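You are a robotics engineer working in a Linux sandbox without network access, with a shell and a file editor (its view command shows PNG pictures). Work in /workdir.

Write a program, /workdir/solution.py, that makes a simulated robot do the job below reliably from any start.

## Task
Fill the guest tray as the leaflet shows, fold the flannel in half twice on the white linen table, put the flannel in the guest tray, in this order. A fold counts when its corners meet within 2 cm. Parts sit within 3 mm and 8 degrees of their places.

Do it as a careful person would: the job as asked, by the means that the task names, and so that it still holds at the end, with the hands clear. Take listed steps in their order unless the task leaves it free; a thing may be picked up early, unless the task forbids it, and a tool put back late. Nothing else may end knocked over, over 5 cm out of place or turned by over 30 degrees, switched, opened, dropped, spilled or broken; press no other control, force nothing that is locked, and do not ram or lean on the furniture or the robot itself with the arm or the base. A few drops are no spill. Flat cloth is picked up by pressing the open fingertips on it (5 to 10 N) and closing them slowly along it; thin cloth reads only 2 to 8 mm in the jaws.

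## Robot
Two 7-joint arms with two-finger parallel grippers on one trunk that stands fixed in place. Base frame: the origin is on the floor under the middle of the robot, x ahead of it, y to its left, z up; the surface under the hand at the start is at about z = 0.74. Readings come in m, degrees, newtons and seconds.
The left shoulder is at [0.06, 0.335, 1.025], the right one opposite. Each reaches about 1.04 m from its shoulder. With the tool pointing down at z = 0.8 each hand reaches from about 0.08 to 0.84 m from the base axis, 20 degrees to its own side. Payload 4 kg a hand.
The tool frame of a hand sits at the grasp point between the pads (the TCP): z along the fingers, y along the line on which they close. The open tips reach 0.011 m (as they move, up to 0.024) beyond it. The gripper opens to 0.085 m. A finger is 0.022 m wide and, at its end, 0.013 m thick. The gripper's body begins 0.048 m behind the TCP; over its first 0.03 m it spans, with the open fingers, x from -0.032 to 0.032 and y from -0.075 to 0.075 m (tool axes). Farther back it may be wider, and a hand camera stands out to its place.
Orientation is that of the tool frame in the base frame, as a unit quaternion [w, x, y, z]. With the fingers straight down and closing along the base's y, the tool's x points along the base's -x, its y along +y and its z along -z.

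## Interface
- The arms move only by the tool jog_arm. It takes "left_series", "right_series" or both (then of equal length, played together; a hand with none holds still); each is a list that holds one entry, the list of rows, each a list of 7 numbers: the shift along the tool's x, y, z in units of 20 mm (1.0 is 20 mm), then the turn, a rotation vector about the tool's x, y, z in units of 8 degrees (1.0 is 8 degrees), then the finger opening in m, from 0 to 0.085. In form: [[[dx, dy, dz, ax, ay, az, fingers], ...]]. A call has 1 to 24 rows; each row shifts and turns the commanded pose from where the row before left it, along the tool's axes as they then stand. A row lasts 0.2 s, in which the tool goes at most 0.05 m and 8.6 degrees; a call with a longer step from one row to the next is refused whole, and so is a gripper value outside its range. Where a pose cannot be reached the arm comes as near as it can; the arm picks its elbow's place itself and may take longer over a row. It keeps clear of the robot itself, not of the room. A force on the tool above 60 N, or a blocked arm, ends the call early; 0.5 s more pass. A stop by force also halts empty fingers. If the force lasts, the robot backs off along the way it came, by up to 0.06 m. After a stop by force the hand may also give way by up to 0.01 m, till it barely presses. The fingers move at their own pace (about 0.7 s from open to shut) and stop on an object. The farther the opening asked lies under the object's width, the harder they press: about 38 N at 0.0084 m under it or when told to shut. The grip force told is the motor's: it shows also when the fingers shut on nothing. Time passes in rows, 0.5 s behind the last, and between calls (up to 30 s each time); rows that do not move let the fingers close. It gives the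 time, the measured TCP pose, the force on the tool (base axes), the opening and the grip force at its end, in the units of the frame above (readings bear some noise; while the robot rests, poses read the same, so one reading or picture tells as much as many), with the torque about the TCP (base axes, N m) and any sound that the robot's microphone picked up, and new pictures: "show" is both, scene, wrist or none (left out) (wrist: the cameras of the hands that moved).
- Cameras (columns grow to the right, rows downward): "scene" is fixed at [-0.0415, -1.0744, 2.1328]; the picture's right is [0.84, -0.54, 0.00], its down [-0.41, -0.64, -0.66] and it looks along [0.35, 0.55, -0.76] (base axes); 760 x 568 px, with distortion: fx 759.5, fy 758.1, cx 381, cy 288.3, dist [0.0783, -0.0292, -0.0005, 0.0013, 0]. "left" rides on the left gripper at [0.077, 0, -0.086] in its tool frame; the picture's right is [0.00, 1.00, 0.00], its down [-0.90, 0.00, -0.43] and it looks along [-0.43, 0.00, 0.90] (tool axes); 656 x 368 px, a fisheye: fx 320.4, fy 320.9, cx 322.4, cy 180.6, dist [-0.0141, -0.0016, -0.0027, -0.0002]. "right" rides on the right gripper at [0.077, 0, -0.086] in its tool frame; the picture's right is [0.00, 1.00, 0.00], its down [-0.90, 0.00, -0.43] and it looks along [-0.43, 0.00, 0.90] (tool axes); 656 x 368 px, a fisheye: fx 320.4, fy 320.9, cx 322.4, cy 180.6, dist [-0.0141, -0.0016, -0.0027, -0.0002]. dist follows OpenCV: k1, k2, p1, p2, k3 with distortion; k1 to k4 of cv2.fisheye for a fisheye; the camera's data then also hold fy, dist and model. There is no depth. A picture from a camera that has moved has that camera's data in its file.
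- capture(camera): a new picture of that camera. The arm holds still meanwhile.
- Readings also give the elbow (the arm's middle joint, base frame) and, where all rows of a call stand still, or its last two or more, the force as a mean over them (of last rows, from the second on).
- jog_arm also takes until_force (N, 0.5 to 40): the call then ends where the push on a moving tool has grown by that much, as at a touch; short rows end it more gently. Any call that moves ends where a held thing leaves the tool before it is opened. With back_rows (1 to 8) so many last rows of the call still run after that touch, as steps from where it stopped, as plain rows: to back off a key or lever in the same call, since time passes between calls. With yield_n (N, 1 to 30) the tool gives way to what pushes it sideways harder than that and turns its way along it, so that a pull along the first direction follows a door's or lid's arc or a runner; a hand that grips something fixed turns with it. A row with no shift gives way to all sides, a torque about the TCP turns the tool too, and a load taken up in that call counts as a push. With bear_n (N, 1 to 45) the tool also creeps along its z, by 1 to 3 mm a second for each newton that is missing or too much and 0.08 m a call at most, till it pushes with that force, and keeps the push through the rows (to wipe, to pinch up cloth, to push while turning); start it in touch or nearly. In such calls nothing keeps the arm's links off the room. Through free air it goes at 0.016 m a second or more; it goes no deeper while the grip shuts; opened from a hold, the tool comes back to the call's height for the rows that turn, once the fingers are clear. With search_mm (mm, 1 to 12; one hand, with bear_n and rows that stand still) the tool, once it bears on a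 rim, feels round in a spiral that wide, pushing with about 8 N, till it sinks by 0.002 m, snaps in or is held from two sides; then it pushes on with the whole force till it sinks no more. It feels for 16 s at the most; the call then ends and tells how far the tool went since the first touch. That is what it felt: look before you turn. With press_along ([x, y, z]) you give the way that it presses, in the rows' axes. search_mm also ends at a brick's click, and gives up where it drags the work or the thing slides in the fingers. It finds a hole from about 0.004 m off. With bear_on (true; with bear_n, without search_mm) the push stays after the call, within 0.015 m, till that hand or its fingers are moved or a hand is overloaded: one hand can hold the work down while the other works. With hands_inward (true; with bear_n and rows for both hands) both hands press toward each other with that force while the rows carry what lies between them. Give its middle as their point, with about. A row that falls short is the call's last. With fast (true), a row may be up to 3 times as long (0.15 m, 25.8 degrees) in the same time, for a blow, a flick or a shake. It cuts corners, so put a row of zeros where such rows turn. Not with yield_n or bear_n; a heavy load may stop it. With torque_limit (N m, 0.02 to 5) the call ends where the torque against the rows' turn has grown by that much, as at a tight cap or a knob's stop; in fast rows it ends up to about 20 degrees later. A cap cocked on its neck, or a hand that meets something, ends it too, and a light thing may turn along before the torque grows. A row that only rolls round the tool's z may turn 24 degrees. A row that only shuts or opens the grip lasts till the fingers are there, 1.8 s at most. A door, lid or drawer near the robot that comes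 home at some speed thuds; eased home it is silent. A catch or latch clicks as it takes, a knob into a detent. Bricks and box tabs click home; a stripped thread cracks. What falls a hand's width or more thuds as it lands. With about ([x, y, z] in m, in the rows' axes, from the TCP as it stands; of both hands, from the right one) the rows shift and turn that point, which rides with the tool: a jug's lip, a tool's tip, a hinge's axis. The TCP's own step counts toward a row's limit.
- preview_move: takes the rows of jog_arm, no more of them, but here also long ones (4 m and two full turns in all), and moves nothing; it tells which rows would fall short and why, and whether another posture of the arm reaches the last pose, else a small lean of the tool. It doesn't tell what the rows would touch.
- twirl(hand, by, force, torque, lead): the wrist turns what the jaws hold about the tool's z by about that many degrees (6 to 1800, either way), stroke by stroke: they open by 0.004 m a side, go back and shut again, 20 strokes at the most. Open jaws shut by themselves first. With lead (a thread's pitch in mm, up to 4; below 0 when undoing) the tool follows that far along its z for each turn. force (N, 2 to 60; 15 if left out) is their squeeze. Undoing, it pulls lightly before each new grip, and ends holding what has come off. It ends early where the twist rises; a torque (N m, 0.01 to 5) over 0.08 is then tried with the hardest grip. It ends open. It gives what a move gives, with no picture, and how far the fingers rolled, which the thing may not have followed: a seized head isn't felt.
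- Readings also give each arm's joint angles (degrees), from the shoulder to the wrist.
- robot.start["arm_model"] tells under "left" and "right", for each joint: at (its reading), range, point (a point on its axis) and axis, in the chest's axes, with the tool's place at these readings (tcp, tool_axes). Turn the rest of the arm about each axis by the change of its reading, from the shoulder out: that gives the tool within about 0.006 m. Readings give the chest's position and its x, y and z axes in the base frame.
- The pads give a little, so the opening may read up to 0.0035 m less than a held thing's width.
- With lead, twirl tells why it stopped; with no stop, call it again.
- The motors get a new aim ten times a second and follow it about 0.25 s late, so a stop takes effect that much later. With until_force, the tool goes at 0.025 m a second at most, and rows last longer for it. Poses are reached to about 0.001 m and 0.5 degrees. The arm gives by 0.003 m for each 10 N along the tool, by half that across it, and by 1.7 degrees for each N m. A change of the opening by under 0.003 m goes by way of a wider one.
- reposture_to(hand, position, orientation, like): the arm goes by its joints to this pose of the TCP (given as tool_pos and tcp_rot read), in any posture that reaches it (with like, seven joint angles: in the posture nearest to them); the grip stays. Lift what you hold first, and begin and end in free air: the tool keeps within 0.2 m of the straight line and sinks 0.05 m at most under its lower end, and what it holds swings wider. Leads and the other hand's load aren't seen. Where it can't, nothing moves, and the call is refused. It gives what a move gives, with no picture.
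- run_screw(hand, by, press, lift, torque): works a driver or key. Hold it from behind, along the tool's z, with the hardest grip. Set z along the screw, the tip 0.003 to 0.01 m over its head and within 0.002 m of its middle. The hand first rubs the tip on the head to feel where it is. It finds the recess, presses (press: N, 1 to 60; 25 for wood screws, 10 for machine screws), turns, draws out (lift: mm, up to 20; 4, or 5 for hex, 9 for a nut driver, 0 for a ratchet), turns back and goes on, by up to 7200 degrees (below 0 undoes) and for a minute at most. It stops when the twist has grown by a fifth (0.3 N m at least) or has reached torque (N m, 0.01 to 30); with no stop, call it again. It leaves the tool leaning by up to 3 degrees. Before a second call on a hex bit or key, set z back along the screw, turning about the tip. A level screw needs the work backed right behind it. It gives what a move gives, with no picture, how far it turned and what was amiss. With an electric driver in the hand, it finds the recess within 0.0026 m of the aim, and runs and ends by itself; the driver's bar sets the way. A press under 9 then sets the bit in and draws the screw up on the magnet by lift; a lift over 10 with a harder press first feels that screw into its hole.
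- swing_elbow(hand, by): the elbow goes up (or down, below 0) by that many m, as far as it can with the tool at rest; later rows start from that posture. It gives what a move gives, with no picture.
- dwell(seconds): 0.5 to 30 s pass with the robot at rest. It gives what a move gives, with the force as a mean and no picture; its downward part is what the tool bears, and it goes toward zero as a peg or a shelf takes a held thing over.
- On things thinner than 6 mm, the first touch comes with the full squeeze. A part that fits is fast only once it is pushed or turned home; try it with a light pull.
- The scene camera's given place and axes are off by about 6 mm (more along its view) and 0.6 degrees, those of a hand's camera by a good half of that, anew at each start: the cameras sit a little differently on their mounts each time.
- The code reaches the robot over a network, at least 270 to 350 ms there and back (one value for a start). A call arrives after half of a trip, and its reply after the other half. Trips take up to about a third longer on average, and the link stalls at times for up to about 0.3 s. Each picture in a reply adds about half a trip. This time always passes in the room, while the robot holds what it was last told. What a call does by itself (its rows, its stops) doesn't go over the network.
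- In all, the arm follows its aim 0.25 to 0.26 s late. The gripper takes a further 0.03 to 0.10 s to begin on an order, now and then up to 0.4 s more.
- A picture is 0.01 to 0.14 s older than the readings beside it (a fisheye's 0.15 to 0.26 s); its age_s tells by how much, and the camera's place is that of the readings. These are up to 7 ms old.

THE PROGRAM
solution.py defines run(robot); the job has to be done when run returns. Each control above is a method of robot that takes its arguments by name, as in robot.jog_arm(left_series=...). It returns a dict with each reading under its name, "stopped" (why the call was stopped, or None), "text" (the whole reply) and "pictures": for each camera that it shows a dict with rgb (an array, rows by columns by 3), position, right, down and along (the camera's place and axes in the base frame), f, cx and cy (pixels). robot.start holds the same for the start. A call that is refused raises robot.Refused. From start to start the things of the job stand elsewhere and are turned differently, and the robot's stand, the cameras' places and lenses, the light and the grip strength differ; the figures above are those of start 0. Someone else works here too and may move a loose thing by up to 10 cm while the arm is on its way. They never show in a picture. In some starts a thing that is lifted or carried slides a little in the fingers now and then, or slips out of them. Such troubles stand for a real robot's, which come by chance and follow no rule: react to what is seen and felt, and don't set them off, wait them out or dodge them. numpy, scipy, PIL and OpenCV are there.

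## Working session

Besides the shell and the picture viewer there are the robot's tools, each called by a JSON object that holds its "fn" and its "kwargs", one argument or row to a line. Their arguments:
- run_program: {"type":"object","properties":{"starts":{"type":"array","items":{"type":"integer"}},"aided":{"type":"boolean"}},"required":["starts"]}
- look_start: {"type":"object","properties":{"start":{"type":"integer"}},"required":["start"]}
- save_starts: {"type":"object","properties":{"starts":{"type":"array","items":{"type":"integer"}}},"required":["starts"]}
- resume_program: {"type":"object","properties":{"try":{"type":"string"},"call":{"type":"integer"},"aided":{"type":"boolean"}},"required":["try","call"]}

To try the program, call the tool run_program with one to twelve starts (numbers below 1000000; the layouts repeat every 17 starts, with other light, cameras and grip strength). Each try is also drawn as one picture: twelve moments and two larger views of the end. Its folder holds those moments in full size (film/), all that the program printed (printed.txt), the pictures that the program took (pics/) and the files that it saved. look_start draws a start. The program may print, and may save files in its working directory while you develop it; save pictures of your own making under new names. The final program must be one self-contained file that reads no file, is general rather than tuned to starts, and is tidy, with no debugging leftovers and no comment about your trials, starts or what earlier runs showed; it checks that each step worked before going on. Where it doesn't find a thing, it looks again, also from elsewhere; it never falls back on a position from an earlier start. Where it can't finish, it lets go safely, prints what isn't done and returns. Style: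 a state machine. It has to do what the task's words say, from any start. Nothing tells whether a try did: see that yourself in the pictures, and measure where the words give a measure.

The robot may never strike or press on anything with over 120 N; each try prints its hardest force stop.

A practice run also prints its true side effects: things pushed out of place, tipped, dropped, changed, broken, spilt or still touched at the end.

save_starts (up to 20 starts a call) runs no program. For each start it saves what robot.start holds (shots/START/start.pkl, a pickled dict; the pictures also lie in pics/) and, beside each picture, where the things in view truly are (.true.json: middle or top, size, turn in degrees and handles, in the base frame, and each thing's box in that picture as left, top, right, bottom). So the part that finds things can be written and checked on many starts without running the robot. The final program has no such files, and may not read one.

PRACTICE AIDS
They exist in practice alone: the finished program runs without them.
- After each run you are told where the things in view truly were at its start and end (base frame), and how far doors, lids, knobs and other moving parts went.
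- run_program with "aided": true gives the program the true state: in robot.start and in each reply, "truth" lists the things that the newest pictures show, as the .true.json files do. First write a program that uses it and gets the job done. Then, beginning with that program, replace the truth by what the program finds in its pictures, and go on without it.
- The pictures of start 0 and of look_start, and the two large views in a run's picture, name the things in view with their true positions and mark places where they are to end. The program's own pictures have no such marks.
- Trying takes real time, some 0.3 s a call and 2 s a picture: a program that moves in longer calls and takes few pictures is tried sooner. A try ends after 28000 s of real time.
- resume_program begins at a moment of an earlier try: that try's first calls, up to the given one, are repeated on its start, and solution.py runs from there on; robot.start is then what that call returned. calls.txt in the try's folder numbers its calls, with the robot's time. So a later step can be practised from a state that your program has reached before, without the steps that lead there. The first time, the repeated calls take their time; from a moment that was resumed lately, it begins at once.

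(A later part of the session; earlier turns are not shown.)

{"fn": "run_program", "kwargs": {
  "starts": [1003,1004,1005,1006,1007,1008,1009,1010,1011,1012,1013,1014]
}}

```text
start 1003: the program ran to its end; ended at 2785 s after 876 calls; force stops 0; side effects: none; picture: runs/067_start1003/film.png
truly, at the start (base frame, m): guest tray middle [0.603, -0.04, 0.754], turned -71.0 degrees; guest soap dish middle [0.428, -0.256, 0.753], turned -95.0 degrees; guest soap middle [0.385, -0.364, 0.751], turned -47.0 degrees; rinsing tumbler middle [0.707, -0.283, 0.783], turned -47.0 degrees; cotton pad jar middle [0.825, -0.258, 0.763], turned 97.0 degrees; jar lid middle [0.529, -0.511, 0.755], turned -13.0 degrees; small shampoo bottle middle [0.563, -0.401, 0.78], turned -155.0 degrees; small conditioner bottle middle [0.699, -0.464, 0.78], turned 71.0 degrees; small lotion bottle middle [0.456, -0.4, 0.78], turned 4.0 degrees; flannel middle [0.632, 0.219, 0.758]; white linen table top [0.685, 0.05, 0.74], turned 90.0 degrees; guest tray top [0.527, -0.065, 0.746], turned -71.0 degrees; guest tray leaflet middle [0.929, 0.05, 0.873], turned -90.0 degrees
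truly, at the end (base frame, m): guest tray middle [0.604, -0.04, 0.754], turned -71.0 degrees; guest soap dish middle [0.637, 0.013, 0.759], turned 108.0 degrees; guest soap middle [0.636, 0.014, 0.771], turned -72.0 degrees; rinsing tumbler middle [0.666, -0.074, 0.789], turned -48.0 degrees; cotton pad jar middle [0.749, -0.055, 0.769], turned 146.0 degrees; jar lid middle [0.749, -0.055, 0.799], turned 5.0 degrees; small shampoo bottle middle [0.724, 0.074, 0.786], turned -136.0 degrees; small conditioner bottle middle [0.694, 0.029, 0.786], turned 90.0 degrees; small lotion bottle middle [0.745, 0.009, 0.786], turned 12.0 degrees; flannel middle [0.532, -0.071, 0.758]; white linen table top [0.685, 0.05, 0.74], turned 90.0 degrees; guest tray top [0.527, -0.065, 0.746], turned -71.0 degrees
UNFOLD: the fingers did not catch the flannel
SPREAD: the fingers did not catch the flannel
SPREAD: the fingers did not catch the flannel
SPREAD: the fingers did not catch the flannel
SPREAD: the fingers did not catch the flannel
SPREAD: the fingers did not catch the flannel
SPREAD: stopped in row 8 (left hand): the held thing left the tool; the commanded pose is now the measured one
The job is done.

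start 1004: the program ran to its end; ended at 713 s after 239 calls; force stops 0; side effects: none; picture: runs/067_start1004/film.png
truly, at the start (base frame, m): guest tray middle [0.607, 0.128, 0.754], turned -81.0 degrees; guest soap dish middle [0.517, -0.07, 0.753], turned 154.0 degrees; guest soap middle [0.52, -0.331, 0.751], turned -117.0 degrees; rinsing tumbler middle [0.66, -0.31, 0.783], turned 76.0 degrees; cotton pad jar middle [0.528, -0.198, 0.763], turned 12.0 degrees; jar lid middle [0.648, -0.223, 0.755], turned 53.0 degrees; small shampoo bottle middle [0.419, -0.179, 0.78], turned -32.0 degrees; small conditioner bottle middle [0.707, -0.044, 0.78], turned 101.0 degrees; small lotion bottle middle [0.422, -0.106, 0.78], turned -143.0 degrees; flannel middle [0.642, 0.397, 0.756]; white linen table top [0.735, 0.15, 0.74], turned 90.0 degrees; guest tray top [0.527, 0.116, 0.746], turned -81.0 degrees
truly, at the end (base frame, m): guest tray middle [0.607, 0.129, 0.754], turned -81.0 degrees; guest soap dish middle [0.649, 0.176, 0.759], turned -81.0 degrees; guest soap middle [0.648, 0.175, 0.771], turned -81.0 degrees; rinsing tumbler middle [0.663, 0.084, 0.789], turned 74.0 degrees; cotton pad jar middle [0.748, 0.089, 0.769], turned 31.0 degrees; jar lid middle [0.747, 0.09, 0.799], turned 93.0 degrees; small shampoo bottle middle [0.745, 0.221, 0.786], turned -62.0 degrees; small conditioner bottle middle [0.709, 0.18, 0.786], turned 100.0 degrees; small lotion bottle middle [0.756, 0.154, 0.786], turned -164.0 degrees; flannel middle [0.526, 0.124, 0.759]; white linen table top [0.735, 0.15, 0.74], turned 90.0 degrees; guest tray top [0.527, 0.116, 0.746], turned -81.0 degrees
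The job is done.

start 1005: the program ran to its end; ended at 6087 s after 1949 calls; force stops 0; side effects: none; picture: runs/067_start1005/film.png
truly, at the start (base frame, m): guest tray middle [0.564, -0.002, 0.754], turned 85.0 degrees; guest soap dish middle [0.614, -0.218, 0.753], turned 42.0 degrees; guest soap middle [0.561, -0.343, 0.751], turned 40.0 degrees; rinsing tumbler middle [0.478, -0.194, 0.783], turned -141.0 degrees; cotton pad jar middle [0.439, -0.388, 0.763], turned -78.0 degrees; jar lid middle [0.643, -0.324, 0.755], turned -17.0 degrees; small shampoo bottle middle [0.714, -0.203, 0.78], turned -87.0 degrees; small conditioner bottle middle [0.463, -0.317, 0.78], turned -45.0 degrees; small lotion bottle middle [0.772, -0.249, 0.78], turned -142.0 degrees; flannel middle [0.557, 0.397, 0.754]; white linen table top [0.685, 0.15, 0.74], turned 90.0 degrees; guest tray top [0.645, -0.009, 0.746], turned 85.0 degrees
truly, at the end (base frame, m): guest tray middle [0.564, -0.002, 0.754], turned 85.0 degrees; guest soap dish middle [0.513, -0.038, 0.759], turned 85.0 degrees; guest soap middle [0.513, -0.039, 0.771], turned 85.0 degrees; rinsing tumbler middle [0.521, 0.055, 0.789], turned -136.0 degrees; cotton pad jar middle [0.437, 0.069, 0.769], turned -86.0 degrees; jar lid middle [0.437, 0.07, 0.799], turned -2.0 degrees; small shampoo bottle middle [0.408, -0.06, 0.786], turned -86.0 degrees; small conditioner bottle middle [0.454, -0.029, 0.786], turned -39.0 degrees; small lotion bottle middle [0.415, 0.008, 0.786], turned -148.0 degrees; flannel middle [0.629, -0.36, 0.752]; white linen table top [0.685, 0.15, 0.74], turned 90.0 degrees; guest tray top [0.645, -0.009, 0.746], turned 85.0 degrees
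UNFOLD: stopped in row 4 (right hand): the held thing left the tool; the commanded pose is now the measured one
SPREAD: stopped in row 4 (left hand): the held thing left the tool; the commanded pose is now the measured one
SPREAD: the fingers did not catch the flannel
SPREAD: the fingers did not catch the flannel
SPREAD: stopped in row 4 (left hand): the held thing left the tool; the commanded pose is now the measured one
SPREAD: stopped in row 4 (left hand): the held thing left the tool; the commanded pose is now the measured one
SPREAD: stopped in row 4 (right hand): the held thing left the tool; the commanded pose is now the measured one
SPREAD: stopped in row 12 (right hand): the held thing left the tool; the commanded pose is now the measured one
SPREAD: stopped in row 4 (left hand): the held thing left the tool; the commanded pose is now the measured one
SPREAD: stopped in row 12 (left hand): the held thing left the tool; the commanded pose is now the measured one
SPREAD: stopped in row 4 (left hand): the held thing left the tool; the commanded pose is now the measured one
SPREAD: the fingers did not catch the flannel
SPREAD: the hem has left the fingers
SPREAD: the fingers did not catch the flannel
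SPREAD: the fingers did not catch the flannel
SPREAD: stopped in row 10 (right hand): the held thing left the tool; the commanded pose is now the measured one
SPREAD: the fingers did not catch the flannel
SPREAD: the fingers did not catch the flannel
SPREAD: stopped in row 5 (right hand): the held thing left the tool; the commanded pose is now the measured one
SPREAD: the fingers did not catch the flannel
UNFOLD: the fingers did not catch the flannel
SPREAD: the fingers did not catch the flannel
SPREAD: the fingers did not catch the flannel
SPREAD: the fingers did not catch the flannel
SPREAD: the fingers did not catch the flannel
SPREAD: stopped in row 4 (left hand): the held thing left the tool; the commanded pose is now the measured one
Not done: the flannel is not in the tray

start 1006: the program ran to its end; ended at 651 s after 215 calls; force stops 0; side effects: none; picture: runs/067_start1006/film.png
truly, at the start (base frame, m): guest tray middle [0.59, 0.012, 0.754], turned -111.0 degrees; guest soap dish middle [0.478, -0.322, 0.753], turned -70.0 degrees; guest soap middle [0.437, -0.191, 0.751], turned 3.0 degrees; rinsing tumbler middle [0.612, -0.239, 0.783], turned 103.0 degrees; cotton pad jar middle [0.374, -0.264, 0.763], turned -107.0 degrees; jar lid middle [0.667, -0.336, 0.755], turned 117.0 degrees; small shampoo bottle middle [0.59, -0.322, 0.78], turned -176.0 degrees; small conditioner bottle middle [0.685, -0.255, 0.78], turned 40.0 degrees; small lotion bottle middle [0.731, -0.402, 0.78], turned -11.0 degrees; flannel middle [0.492, 0.261, 0.759]; white linen table top [0.685, 0.1, 0.74], turned 90.0 degrees; guest tray top [0.515, 0.041, 0.746], turned -111.0 degrees
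truly, at the end (base frame, m): guest tray middle [0.59, 0.012, 0.754], turned -111.0 degrees; guest soap dish middle [0.65, 0.032, 0.759], turned 69.0 degrees; guest soap middle [0.651, 0.033, 0.771], turned 69.0 degrees; rinsing tumbler middle [0.617, -0.055, 0.789], turned 101.0 degrees; cotton pad jar middle [0.693, -0.092, 0.769], turned -148.0 degrees; jar lid middle [0.692, -0.092, 0.799], turned 127.0 degrees; small shampoo bottle middle [0.757, 0.023, 0.786], turned 179.0 degrees; small conditioner bottle middle [0.704, 0.007, 0.786], turned 37.0 degrees; small lotion bottle middle [0.73, -0.04, 0.786], turned -12.0 degrees; flannel middle [0.519, 0.053, 0.759]; white linen table top [0.685, 0.1, 0.74], turned 90.0 degrees; guest tray top [0.515, 0.041, 0.746], turned -111.0 degrees
The job is done.

start 1007: the program ran to its end; ended at 2745 s after 754 calls; force stops 0; side effects: none; picture: runs/067_start1007/film.png
truly, at the start (base frame, m): guest tray middle [0.714, -0.116, 0.754], turned -78.0 degrees; guest soap dish middle [0.639, -0.347, 0.753], turned -90.0 degrees; guest soap middle [0.591, -0.477, 0.751], turned 9.0 degrees; rinsing tumbler middle [0.775, -0.464, 0.783], turned 20.0 degrees; cotton pad jar middle [0.554, -0.359, 0.763], turned 18.0 degrees; jar lid middle [0.79, -0.34, 0.755], turned -149.0 degrees; small shampoo bottle middle [0.48, -0.493, 0.78], turned 140.0 degrees; small conditioner bottle middle [0.686, -0.477, 0.78], turned 81.0 degrees; small lotion bottle middle [0.619, -0.568, 0.78], turned 48.0 degrees; flannel middle [0.611, 0.119, 0.755]; white linen table top [0.785, -0.05, 0.74], turned 90.0 degrees; guest tray top [0.635, -0.133, 0.746], turned -78.0 degrees
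truly, at the end (base frame, m): guest tray middle [0.714, -0.116, 0.754], turned -78.0 degrees; guest soap dish middle [0.753, -0.068, 0.759], turned -78.0 degrees; guest soap middle [0.631, -0.118, 0.774], turned 94.0 degrees; rinsing tumbler middle [0.774, -0.157, 0.789], turned 22.0 degrees; cotton pad jar middle [0.857, -0.148, 0.769], turned 19.0 degrees; jar lid middle [0.857, -0.148, 0.799], turned -166.0 degrees; small shampoo bottle middle [0.846, -0.016, 0.786], turned 142.0 degrees; small conditioner bottle middle [0.813, -0.058, 0.786], turned 93.0 degrees; small lotion bottle middle [0.861, -0.083, 0.786], turned 79.0 degrees; flannel middle [0.611, 0.119, 0.755]; white linen table top [0.785, -0.05, 0.74], turned 90.0 degrees; guest tray top [0.635, -0.133, 0.746], turned -78.0 degrees
PLACE: stopped in row 2 (right hand): the held thing left the tool; the commanded pose is now the measured one
PLACE: stopped in row 1 (right hand): the held thing left the tool; the commanded pose is now the measured one
PLACE: stopped in row 13 (right hand): the held thing left the tool; the commanded pose is now the measured one
PLACE: stopped in row 1 (left hand): the held thing left the tool; the commanded pose is now the measured one
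SEARCH: the soap is not in sight
SEARCH: the soap is not in sight
PICK: the fingers did not close on the soap
SEARCH: the soap is not in sight
SEARCH: the soap is not in sight
SEARCH: the soap is not in sight
SEARCH: the soap is not in sight
SEARCH: the soap is not in sight
SEARCH: the soap is not in sight
PICK: the fingers met something on the way to the soap
Not done: the soap is not in its place; the flannel is not folded twice; the flannel is not in the tray

start 1008: the program ran to its end; ended at 794 s after 256 calls; force stops 0; side effects: none; picture: runs/067_start1008/film.png
truly, at the start (base frame, m): guest tray middle [0.614, -0.087, 0.754], turned 75.0 degrees; guest soap dish middle [0.475, -0.342, 0.753], turned -18.0 degrees; guest soap middle [0.603, -0.548, 0.751], turned -155.0 degrees; rinsing tumbler middle [0.92, -0.328, 0.783], turned -111.0 degrees; cotton pad jar middle [0.573, -0.343, 0.763], turned 11.0 degrees; jar lid middle [0.741, -0.427, 0.755], turned -160.0 degrees; small shampoo bottle middle [0.798, -0.354, 0.78], turned -140.0 degrees; small conditioner bottle middle [0.645, -0.363, 0.78], turned 55.0 degrees; small lotion bottle middle [0.583, -0.422, 0.78], turned 169.0 degrees; flannel middle [0.592, 0.209, 0.755]; white linen table top [0.735, 0.0, 0.74], turned 90.0 degrees; guest tray top [0.692, -0.108, 0.746], turned 75.0 degrees
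truly, at the end (base frame, m): guest tray middle [0.614, -0.087, 0.754], turned 75.0 degrees; guest soap dish middle [0.557, -0.113, 0.759], turned 75.0 degrees; guest soap middle [0.557, -0.114, 0.771], turned -105.0 degrees; rinsing tumbler middle [0.581, -0.023, 0.789], turned -96.0 degrees; cotton pad jar middle [0.501, 0.007, 0.769], turned 27.0 degrees; jar lid middle [0.501, 0.008, 0.799], turned -144.0 degrees; small shampoo bottle middle [0.45, -0.115, 0.786], turned -136.0 degrees; small conditioner bottle middle [0.501, -0.093, 0.786], turned 60.0 degrees; small lotion bottle middle [0.468, -0.049, 0.786], turned 164.0 degrees; flannel middle [0.689, -0.124, 0.76]; white linen table top [0.735, 0.0, 0.74], turned 90.0 degrees; guest tray top [0.692, -0.108, 0.746], turned 75.0 degrees
The job is done.

start 1009: the program ran to its end; ended at 881 s after 280 calls; force stops 0; side effects: none; picture: runs/067_start1009/film.png
truly, at the start (base frame, m): guest tray middle [0.642, 0.013, 0.754], turned 64.0 degrees; guest soap dish middle [0.459, -0.218, 0.753], turned -20.0 degrees; guest soap middle [0.437, -0.306, 0.751], turned -32.0 degrees; rinsing tumbler middle [0.636, -0.408, 0.783], turned -144.0 degrees; cotton pad jar middle [0.551, -0.476, 0.763], turned 169.0 degrees; jar lid middle [0.734, -0.233, 0.755], turned 88.0 degrees; small shampoo bottle middle [0.51, -0.402, 0.78], turned 161.0 degrees; small conditioner bottle middle [0.801, -0.392, 0.78], turned 117.0 degrees; small lotion bottle middle [0.569, -0.191, 0.78], turned 113.0 degrees; flannel middle [0.611, 0.334, 0.755]; white linen table top [0.735, 0.1, 0.74], turned 90.0 degrees
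truly, at the end (base frame, m): guest tray middle [0.642, 0.013, 0.754], turned 64.0 degrees; guest soap dish middle [0.581, -0.001, 0.759], turned 64.0 degrees; guest soap middle [0.581, -0.002, 0.771], turned -115.0 degrees; rinsing tumbler middle [0.622, 0.082, 0.789], turned -180.0 degrees; cotton pad jar middle [0.55, 0.126, 0.769], turned -177.0 degrees; jar lid middle [0.549, 0.126, 0.799], turned 93.0 degrees; small shampoo bottle middle [0.476, 0.016, 0.786], turned 175.0 degrees; small conditioner bottle middle [0.53, 0.028, 0.786], turned -179.0 degrees; small lotion bottle middle [0.506, 0.077, 0.786], turned 97.0 degrees; flannel middle [0.719, -0.01, 0.759]; white linen table top [0.735, 0.1, 0.74], turned 90.0 degrees; guest tray top [0.715, -0.022, 0.746], turned 64.0 degrees
PLACE: stopped in row 11 (right hand): the held thing left the tool; the commanded pose is now the measured one
PLACE: stopped in row 1 (right hand): the held thing left the tool; the commanded pose is now the measured one
The job is done.

start 1010: the program ran to its end; ended at 1884 s after 587 calls; force stops 0; side effects: none; picture: runs/067_start1010/film.png
truly, at the start (base frame, m): guest tray middle [0.564, 0.1, 0.754], turned -89.0 degrees; guest soap dish middle [0.557, -0.196, 0.753], turned -100.0 degrees; guest soap middle [0.447, -0.233, 0.751], turned 111.0 degrees; rinsing tumbler middle [0.532, -0.378, 0.783], turned -83.0 degrees; cotton pad jar middle [0.439, -0.337, 0.763], turned 152.0 degrees; jar lid middle [0.642, -0.127, 0.755], turned 137.0 degrees; small shampoo bottle middle [0.444, -0.427, 0.78], turned -172.0 degrees; small conditioner bottle middle [0.857, -0.3, 0.78], turned 162.0 degrees; small lotion bottle middle [0.415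, -0.108, 0.78], turned -39.0 degrees; flannel middle [0.541, 0.394, 0.757]; white linen table top [0.685, 0.15, 0.74], turned 90.0 degrees; guest tray top [0.483, 0.098, 0.746], turned -89.0 degrees; guest tray leaflet middle [0.885, 0.155, 0.873], turned -86.0 degrees
truly, at the end (base frame, m): guest tray middle [0.564, 0.1, 0.754], turned -89.0 degrees; guest soap dish middle [0.612, 0.141, 0.759], turned -89.0 degrees; guest soap middle [0.612, 0.142, 0.771], turned 91.0 degrees; rinsing tumbler middle [0.614, 0.048, 0.789], turned -59.0 degrees; cotton pad jar middle [0.698, 0.043, 0.769], turned 174.0 degrees; jar lid middle [0.699, 0.043, 0.799], turned 138.0 degrees; small shampoo bottle middle [0.713, 0.174, 0.786], turned -171.0 degrees; small conditioner bottle middle [0.672, 0.139, 0.786], turned 163.0 degrees; small lotion bottle middle [0.715, 0.106, 0.786], turned -8.0 degrees; flannel middle [0.483, 0.106, 0.759]; white linen table top [0.685, 0.15, 0.74], turned 90.0 degrees; guest tray top [0.483, 0.098, 0.746], turned -89.0 degrees
PICK: the fingers did not close on the tumbler
The job is done.

start 1011: the program ran to its end; ended at 2593 s after 839 calls; force stops 0; side effects: none; picture: runs/067_start1011/film.png
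truly, at the start (base frame, m): guest tray middle [0.605, -0.125, 0.754], turned -72.0 degrees; guest soap dish middle [0.546, -0.337, 0.753], turned -160.0 degrees; guest soap middle [0.424, -0.413, 0.751], turned -66.0 degrees; rinsing tumbler middle [0.533, -0.446, 0.783], turned 99.0 degrees; cotton pad jar middle [0.412, -0.559, 0.763], turned 98.0 degrees; jar lid middle [0.834, -0.325, 0.755], turned -29.0 degrees; small shampoo bottle middle [0.353, -0.473, 0.78], turned 103.0 degrees; small conditioner bottle middle [0.667, -0.425, 0.78], turned 94.0 degrees; small lotion bottle middle [0.4, -0.347, 0.78], turned -89.0 degrees; flannel middle [0.503, 0.083, 0.757]; white linen table top [0.685, -0.05, 0.74], turned 90.0 degrees; guest tray top [0.527, -0.149, 0.746], turned -72.0 degrees; guest tray leaflet middle [0.928, -0.029, 0.873], turned -90.0 degrees
truly, at the end (base frame, m): guest tray middle [0.605, -0.124, 0.754], turned -72.0 degrees; guest soap dish middle [0.639, -0.072, 0.759], turned 107.0 degrees; guest soap middle [0.639, -0.071, 0.771], turned -72.0 degrees; rinsing tumbler middle [0.667, -0.159, 0.789], turned 97.0 degrees; cotton pad jar middle [0.75, -0.142, 0.769], turned 167.0 degrees; jar lid middle [0.751, -0.141, 0.799], turned -31.0 degrees; small shampoo bottle middle [0.727, -0.012, 0.786], turned 111.0 degrees; small conditioner bottle middle [0.697, -0.058, 0.786], turned 102.0 degrees; small lotion bottle middle [0.747, -0.076, 0.786], turned -101.0 degrees; flannel middle [0.532, -0.162, 0.76]; white linen table top [0.685, -0.05, 0.74], turned 90.0 degrees; guest tray top [0.528, -0.149, 0.746], turned -72.0 degrees
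PICK: the fingers did not close on the jar
SPREAD: the fingers did not catch the flannel
UNFOLD: the fingers did not catch the flannel
SPREAD: the fingers did not catch the flannel
The job is done.

start 1012: the program ran to its end; ended at 713 s after 236 calls; force stops 0; side effects: none; picture: runs/067_start1012/film.png
truly, at the start (base frame, m): guest tray middle [0.563, 0.08, 0.754], turned -109.0 degrees; guest soap dish middle [0.417, -0.155, 0.753], turned -29.0 degrees; guest soap middle [0.649, -0.34, 0.751], turned 111.0 degrees; rinsing tumbler middle [0.567, -0.173, 0.783], turned -116.0 degrees; cotton pad jar middle [0.816, -0.243, 0.763], turned 41.0 degrees; jar lid middle [0.696, -0.204, 0.755], turned 172.0 degrees; small shampoo bottle middle [0.588, -0.357, 0.78], turned 9.0 degrees; small conditioner bottle middle [0.506, -0.325, 0.78], turned 112.0 degrees; small lotion bottle middle [0.412, -0.25, 0.78], turned 104.0 degrees; flannel middle [0.612, 0.394, 0.756]; white linen table top [0.685, 0.15, 0.74], turned 90.0 degrees; guest tray top [0.486, 0.107, 0.746], turned -109.0 degrees
truly, at the end (base frame, m): guest tray middle [0.563, 0.079, 0.754], turned -109.0 degrees; guest soap dish middle [0.621, 0.1, 0.759], turned 71.0 degrees; guest soap middle [0.62, 0.1, 0.771], turned 70.0 degrees; rinsing tumbler middle [0.592, 0.014, 0.789], turned -118.0 degrees; cotton pad jar middle [0.668, -0.022, 0.769], turned 56.0 degrees; jar lid middle [0.667, -0.022, 0.799], turned 172.0 degrees; small shampoo bottle middle [0.728, 0.096, 0.786], turned 10.0 degrees; small conditioner bottle middle [0.677, 0.077, 0.786], turned 121.0 degrees; small lotion bottle middle [0.705, 0.031, 0.786], turned 104.0 degrees; flannel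 middle [0.486, 0.114, 0.759]; white linen table top [0.685, 0.15, 0.74], turned 90.0 degrees; guest tray top [0.486, 0.106, 0.746], turned -109.0 degrees
PICK: stopped in row 3 (right hand): the held thing left the tool; the commanded pose is now the measured one
The job is done.

start 1013: the program ran to its end; ended at 878 s after 284 calls; force stops 0; side effects: none; picture: runs/067_start1013/film.png
truly, at the start (base frame, m): guest tray middle [0.61, -0.04, 0.754], turned -89.0 degrees; guest soap dish middle [0.522, -0.211, 0.753], turned 70.0 degrees; guest soap middle [0.509, -0.37, 0.751], turned -166.0 degrees; rinsing tumbler middle [0.867, -0.32, 0.783], turned -167.0 degrees; cotton pad jar middle [0.567, -0.453, 0.763], turned -130.0 degrees; jar lid middle [0.689, -0.235, 0.755], turned -103.0 degrees; small shampoo bottle middle [0.772, -0.32, 0.78], turned 60.0 degrees; small conditioner bottle middle [0.581, -0.354, 0.78], turned 81.0 degrees; small lotion bottle middle [0.764, -0.406, 0.78], turned -88.0 degrees; flannel middle [0.645, 0.327, 0.756]; white linen table top [0.735, 0.1, 0.74], turned 90.0 degrees; guest tray top [0.529, -0.042, 0.746], turned -89.0 degrees
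truly, at the end (base frame, m): guest tray middle [0.61, -0.04, 0.754], turned -89.0 degrees; guest soap dish middle [0.658, 0.001, 0.759], turned 91.0 degrees; guest soap middle [0.658, 0.003, 0.771], turned -88.0 degrees; rinsing tumbler middle [0.66, -0.092, 0.789], turned -166.0 degrees; cotton pad jar middle [0.743, -0.098, 0.769], turned -69.0 degrees; jar lid middle [0.744, -0.098, 0.799], turned -107.0 degrees; small shampoo bottle middle [0.759, 0.033, 0.786], turned 62.0 degrees; small conditioner bottle middle [0.718, -0.002, 0.786], turned 82.0 degrees; small lotion bottle middle [0.76, -0.035, 0.786], turned -76.0 degrees; flannel middle [0.533, -0.053, 0.759]; white linen table top [0.735, 0.1, 0.74], turned 90.0 degrees; guest tray top [0.529, -0.041, 0.746], turned -89.0 degrees
FOLD_ONCE: the fingers did not catch the flannel
The job is done.

start 1014: the program ran to its end; ended at 681 s after 224 calls; force stops 0; side effects: none; picture: runs/067_start1014/film.png
truly, at the start (base frame, m): guest tray middle [0.601, -0.127, 0.754], turned 86.0 degrees; guest soap dish middle [0.485, -0.381, 0.753], turned -88.0 degrees; guest soap middle [0.536, -0.505, 0.751], turned -166.0 degrees; rinsing tumbler middle [0.736, -0.518, 0.783], turned -176.0 degrees; cotton pad jar middle [0.683, -0.379, 0.763], turned -163.0 degrees; jar lid middle [0.631, -0.511, 0.755], turned 3.0 degrees; small shampoo bottle middle [0.426, -0.59, 0.78], turned 120.0 degrees; small conditioner bottle middle [0.564, -0.391, 0.78], turned -174.0 degrees; small lotion bottle middle [0.471, -0.463, 0.78], turned 19.0 degrees; flannel middle [0.568, 0.195, 0.756]; white linen table top [0.735, -0.05, 0.74], turned 90.0 degrees; guest tray top [0.682, -0.133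, 0.746], turned 86.0 degrees
truly, at the end (base frame, m): guest tray middle [0.602, -0.127, 0.754], turned 86.0 degrees; guest soap dish middle [0.551, -0.164, 0.759], turned -94.0 degrees; guest soap middle [0.55, -0.164, 0.771], turned -94.0 degrees; rinsing tumbler middle [0.558, -0.07, 0.789], turned -161.0 degrees; cotton pad jar middle [0.474, -0.056, 0.769], turned -137.0 degrees; jar lid middle [0.474, -0.057, 0.799], turned 18.0 degrees; small shampoo bottle middle [0.447, -0.186, 0.786], turned 176.0 degrees; small conditioner bottle middle [0.491, -0.154, 0.786], turned -180.0 degrees; small lotion bottle middle [0.453, -0.118, 0.786], turned 64.0 degrees; flannel middle [0.683, -0.145, 0.759]; white linen table top [0.735, -0.05, 0.74], turned 90.0 degrees; guest tray top [0.682, -0.132, 0.746], turned 86.0 degrees
The job is done.
```

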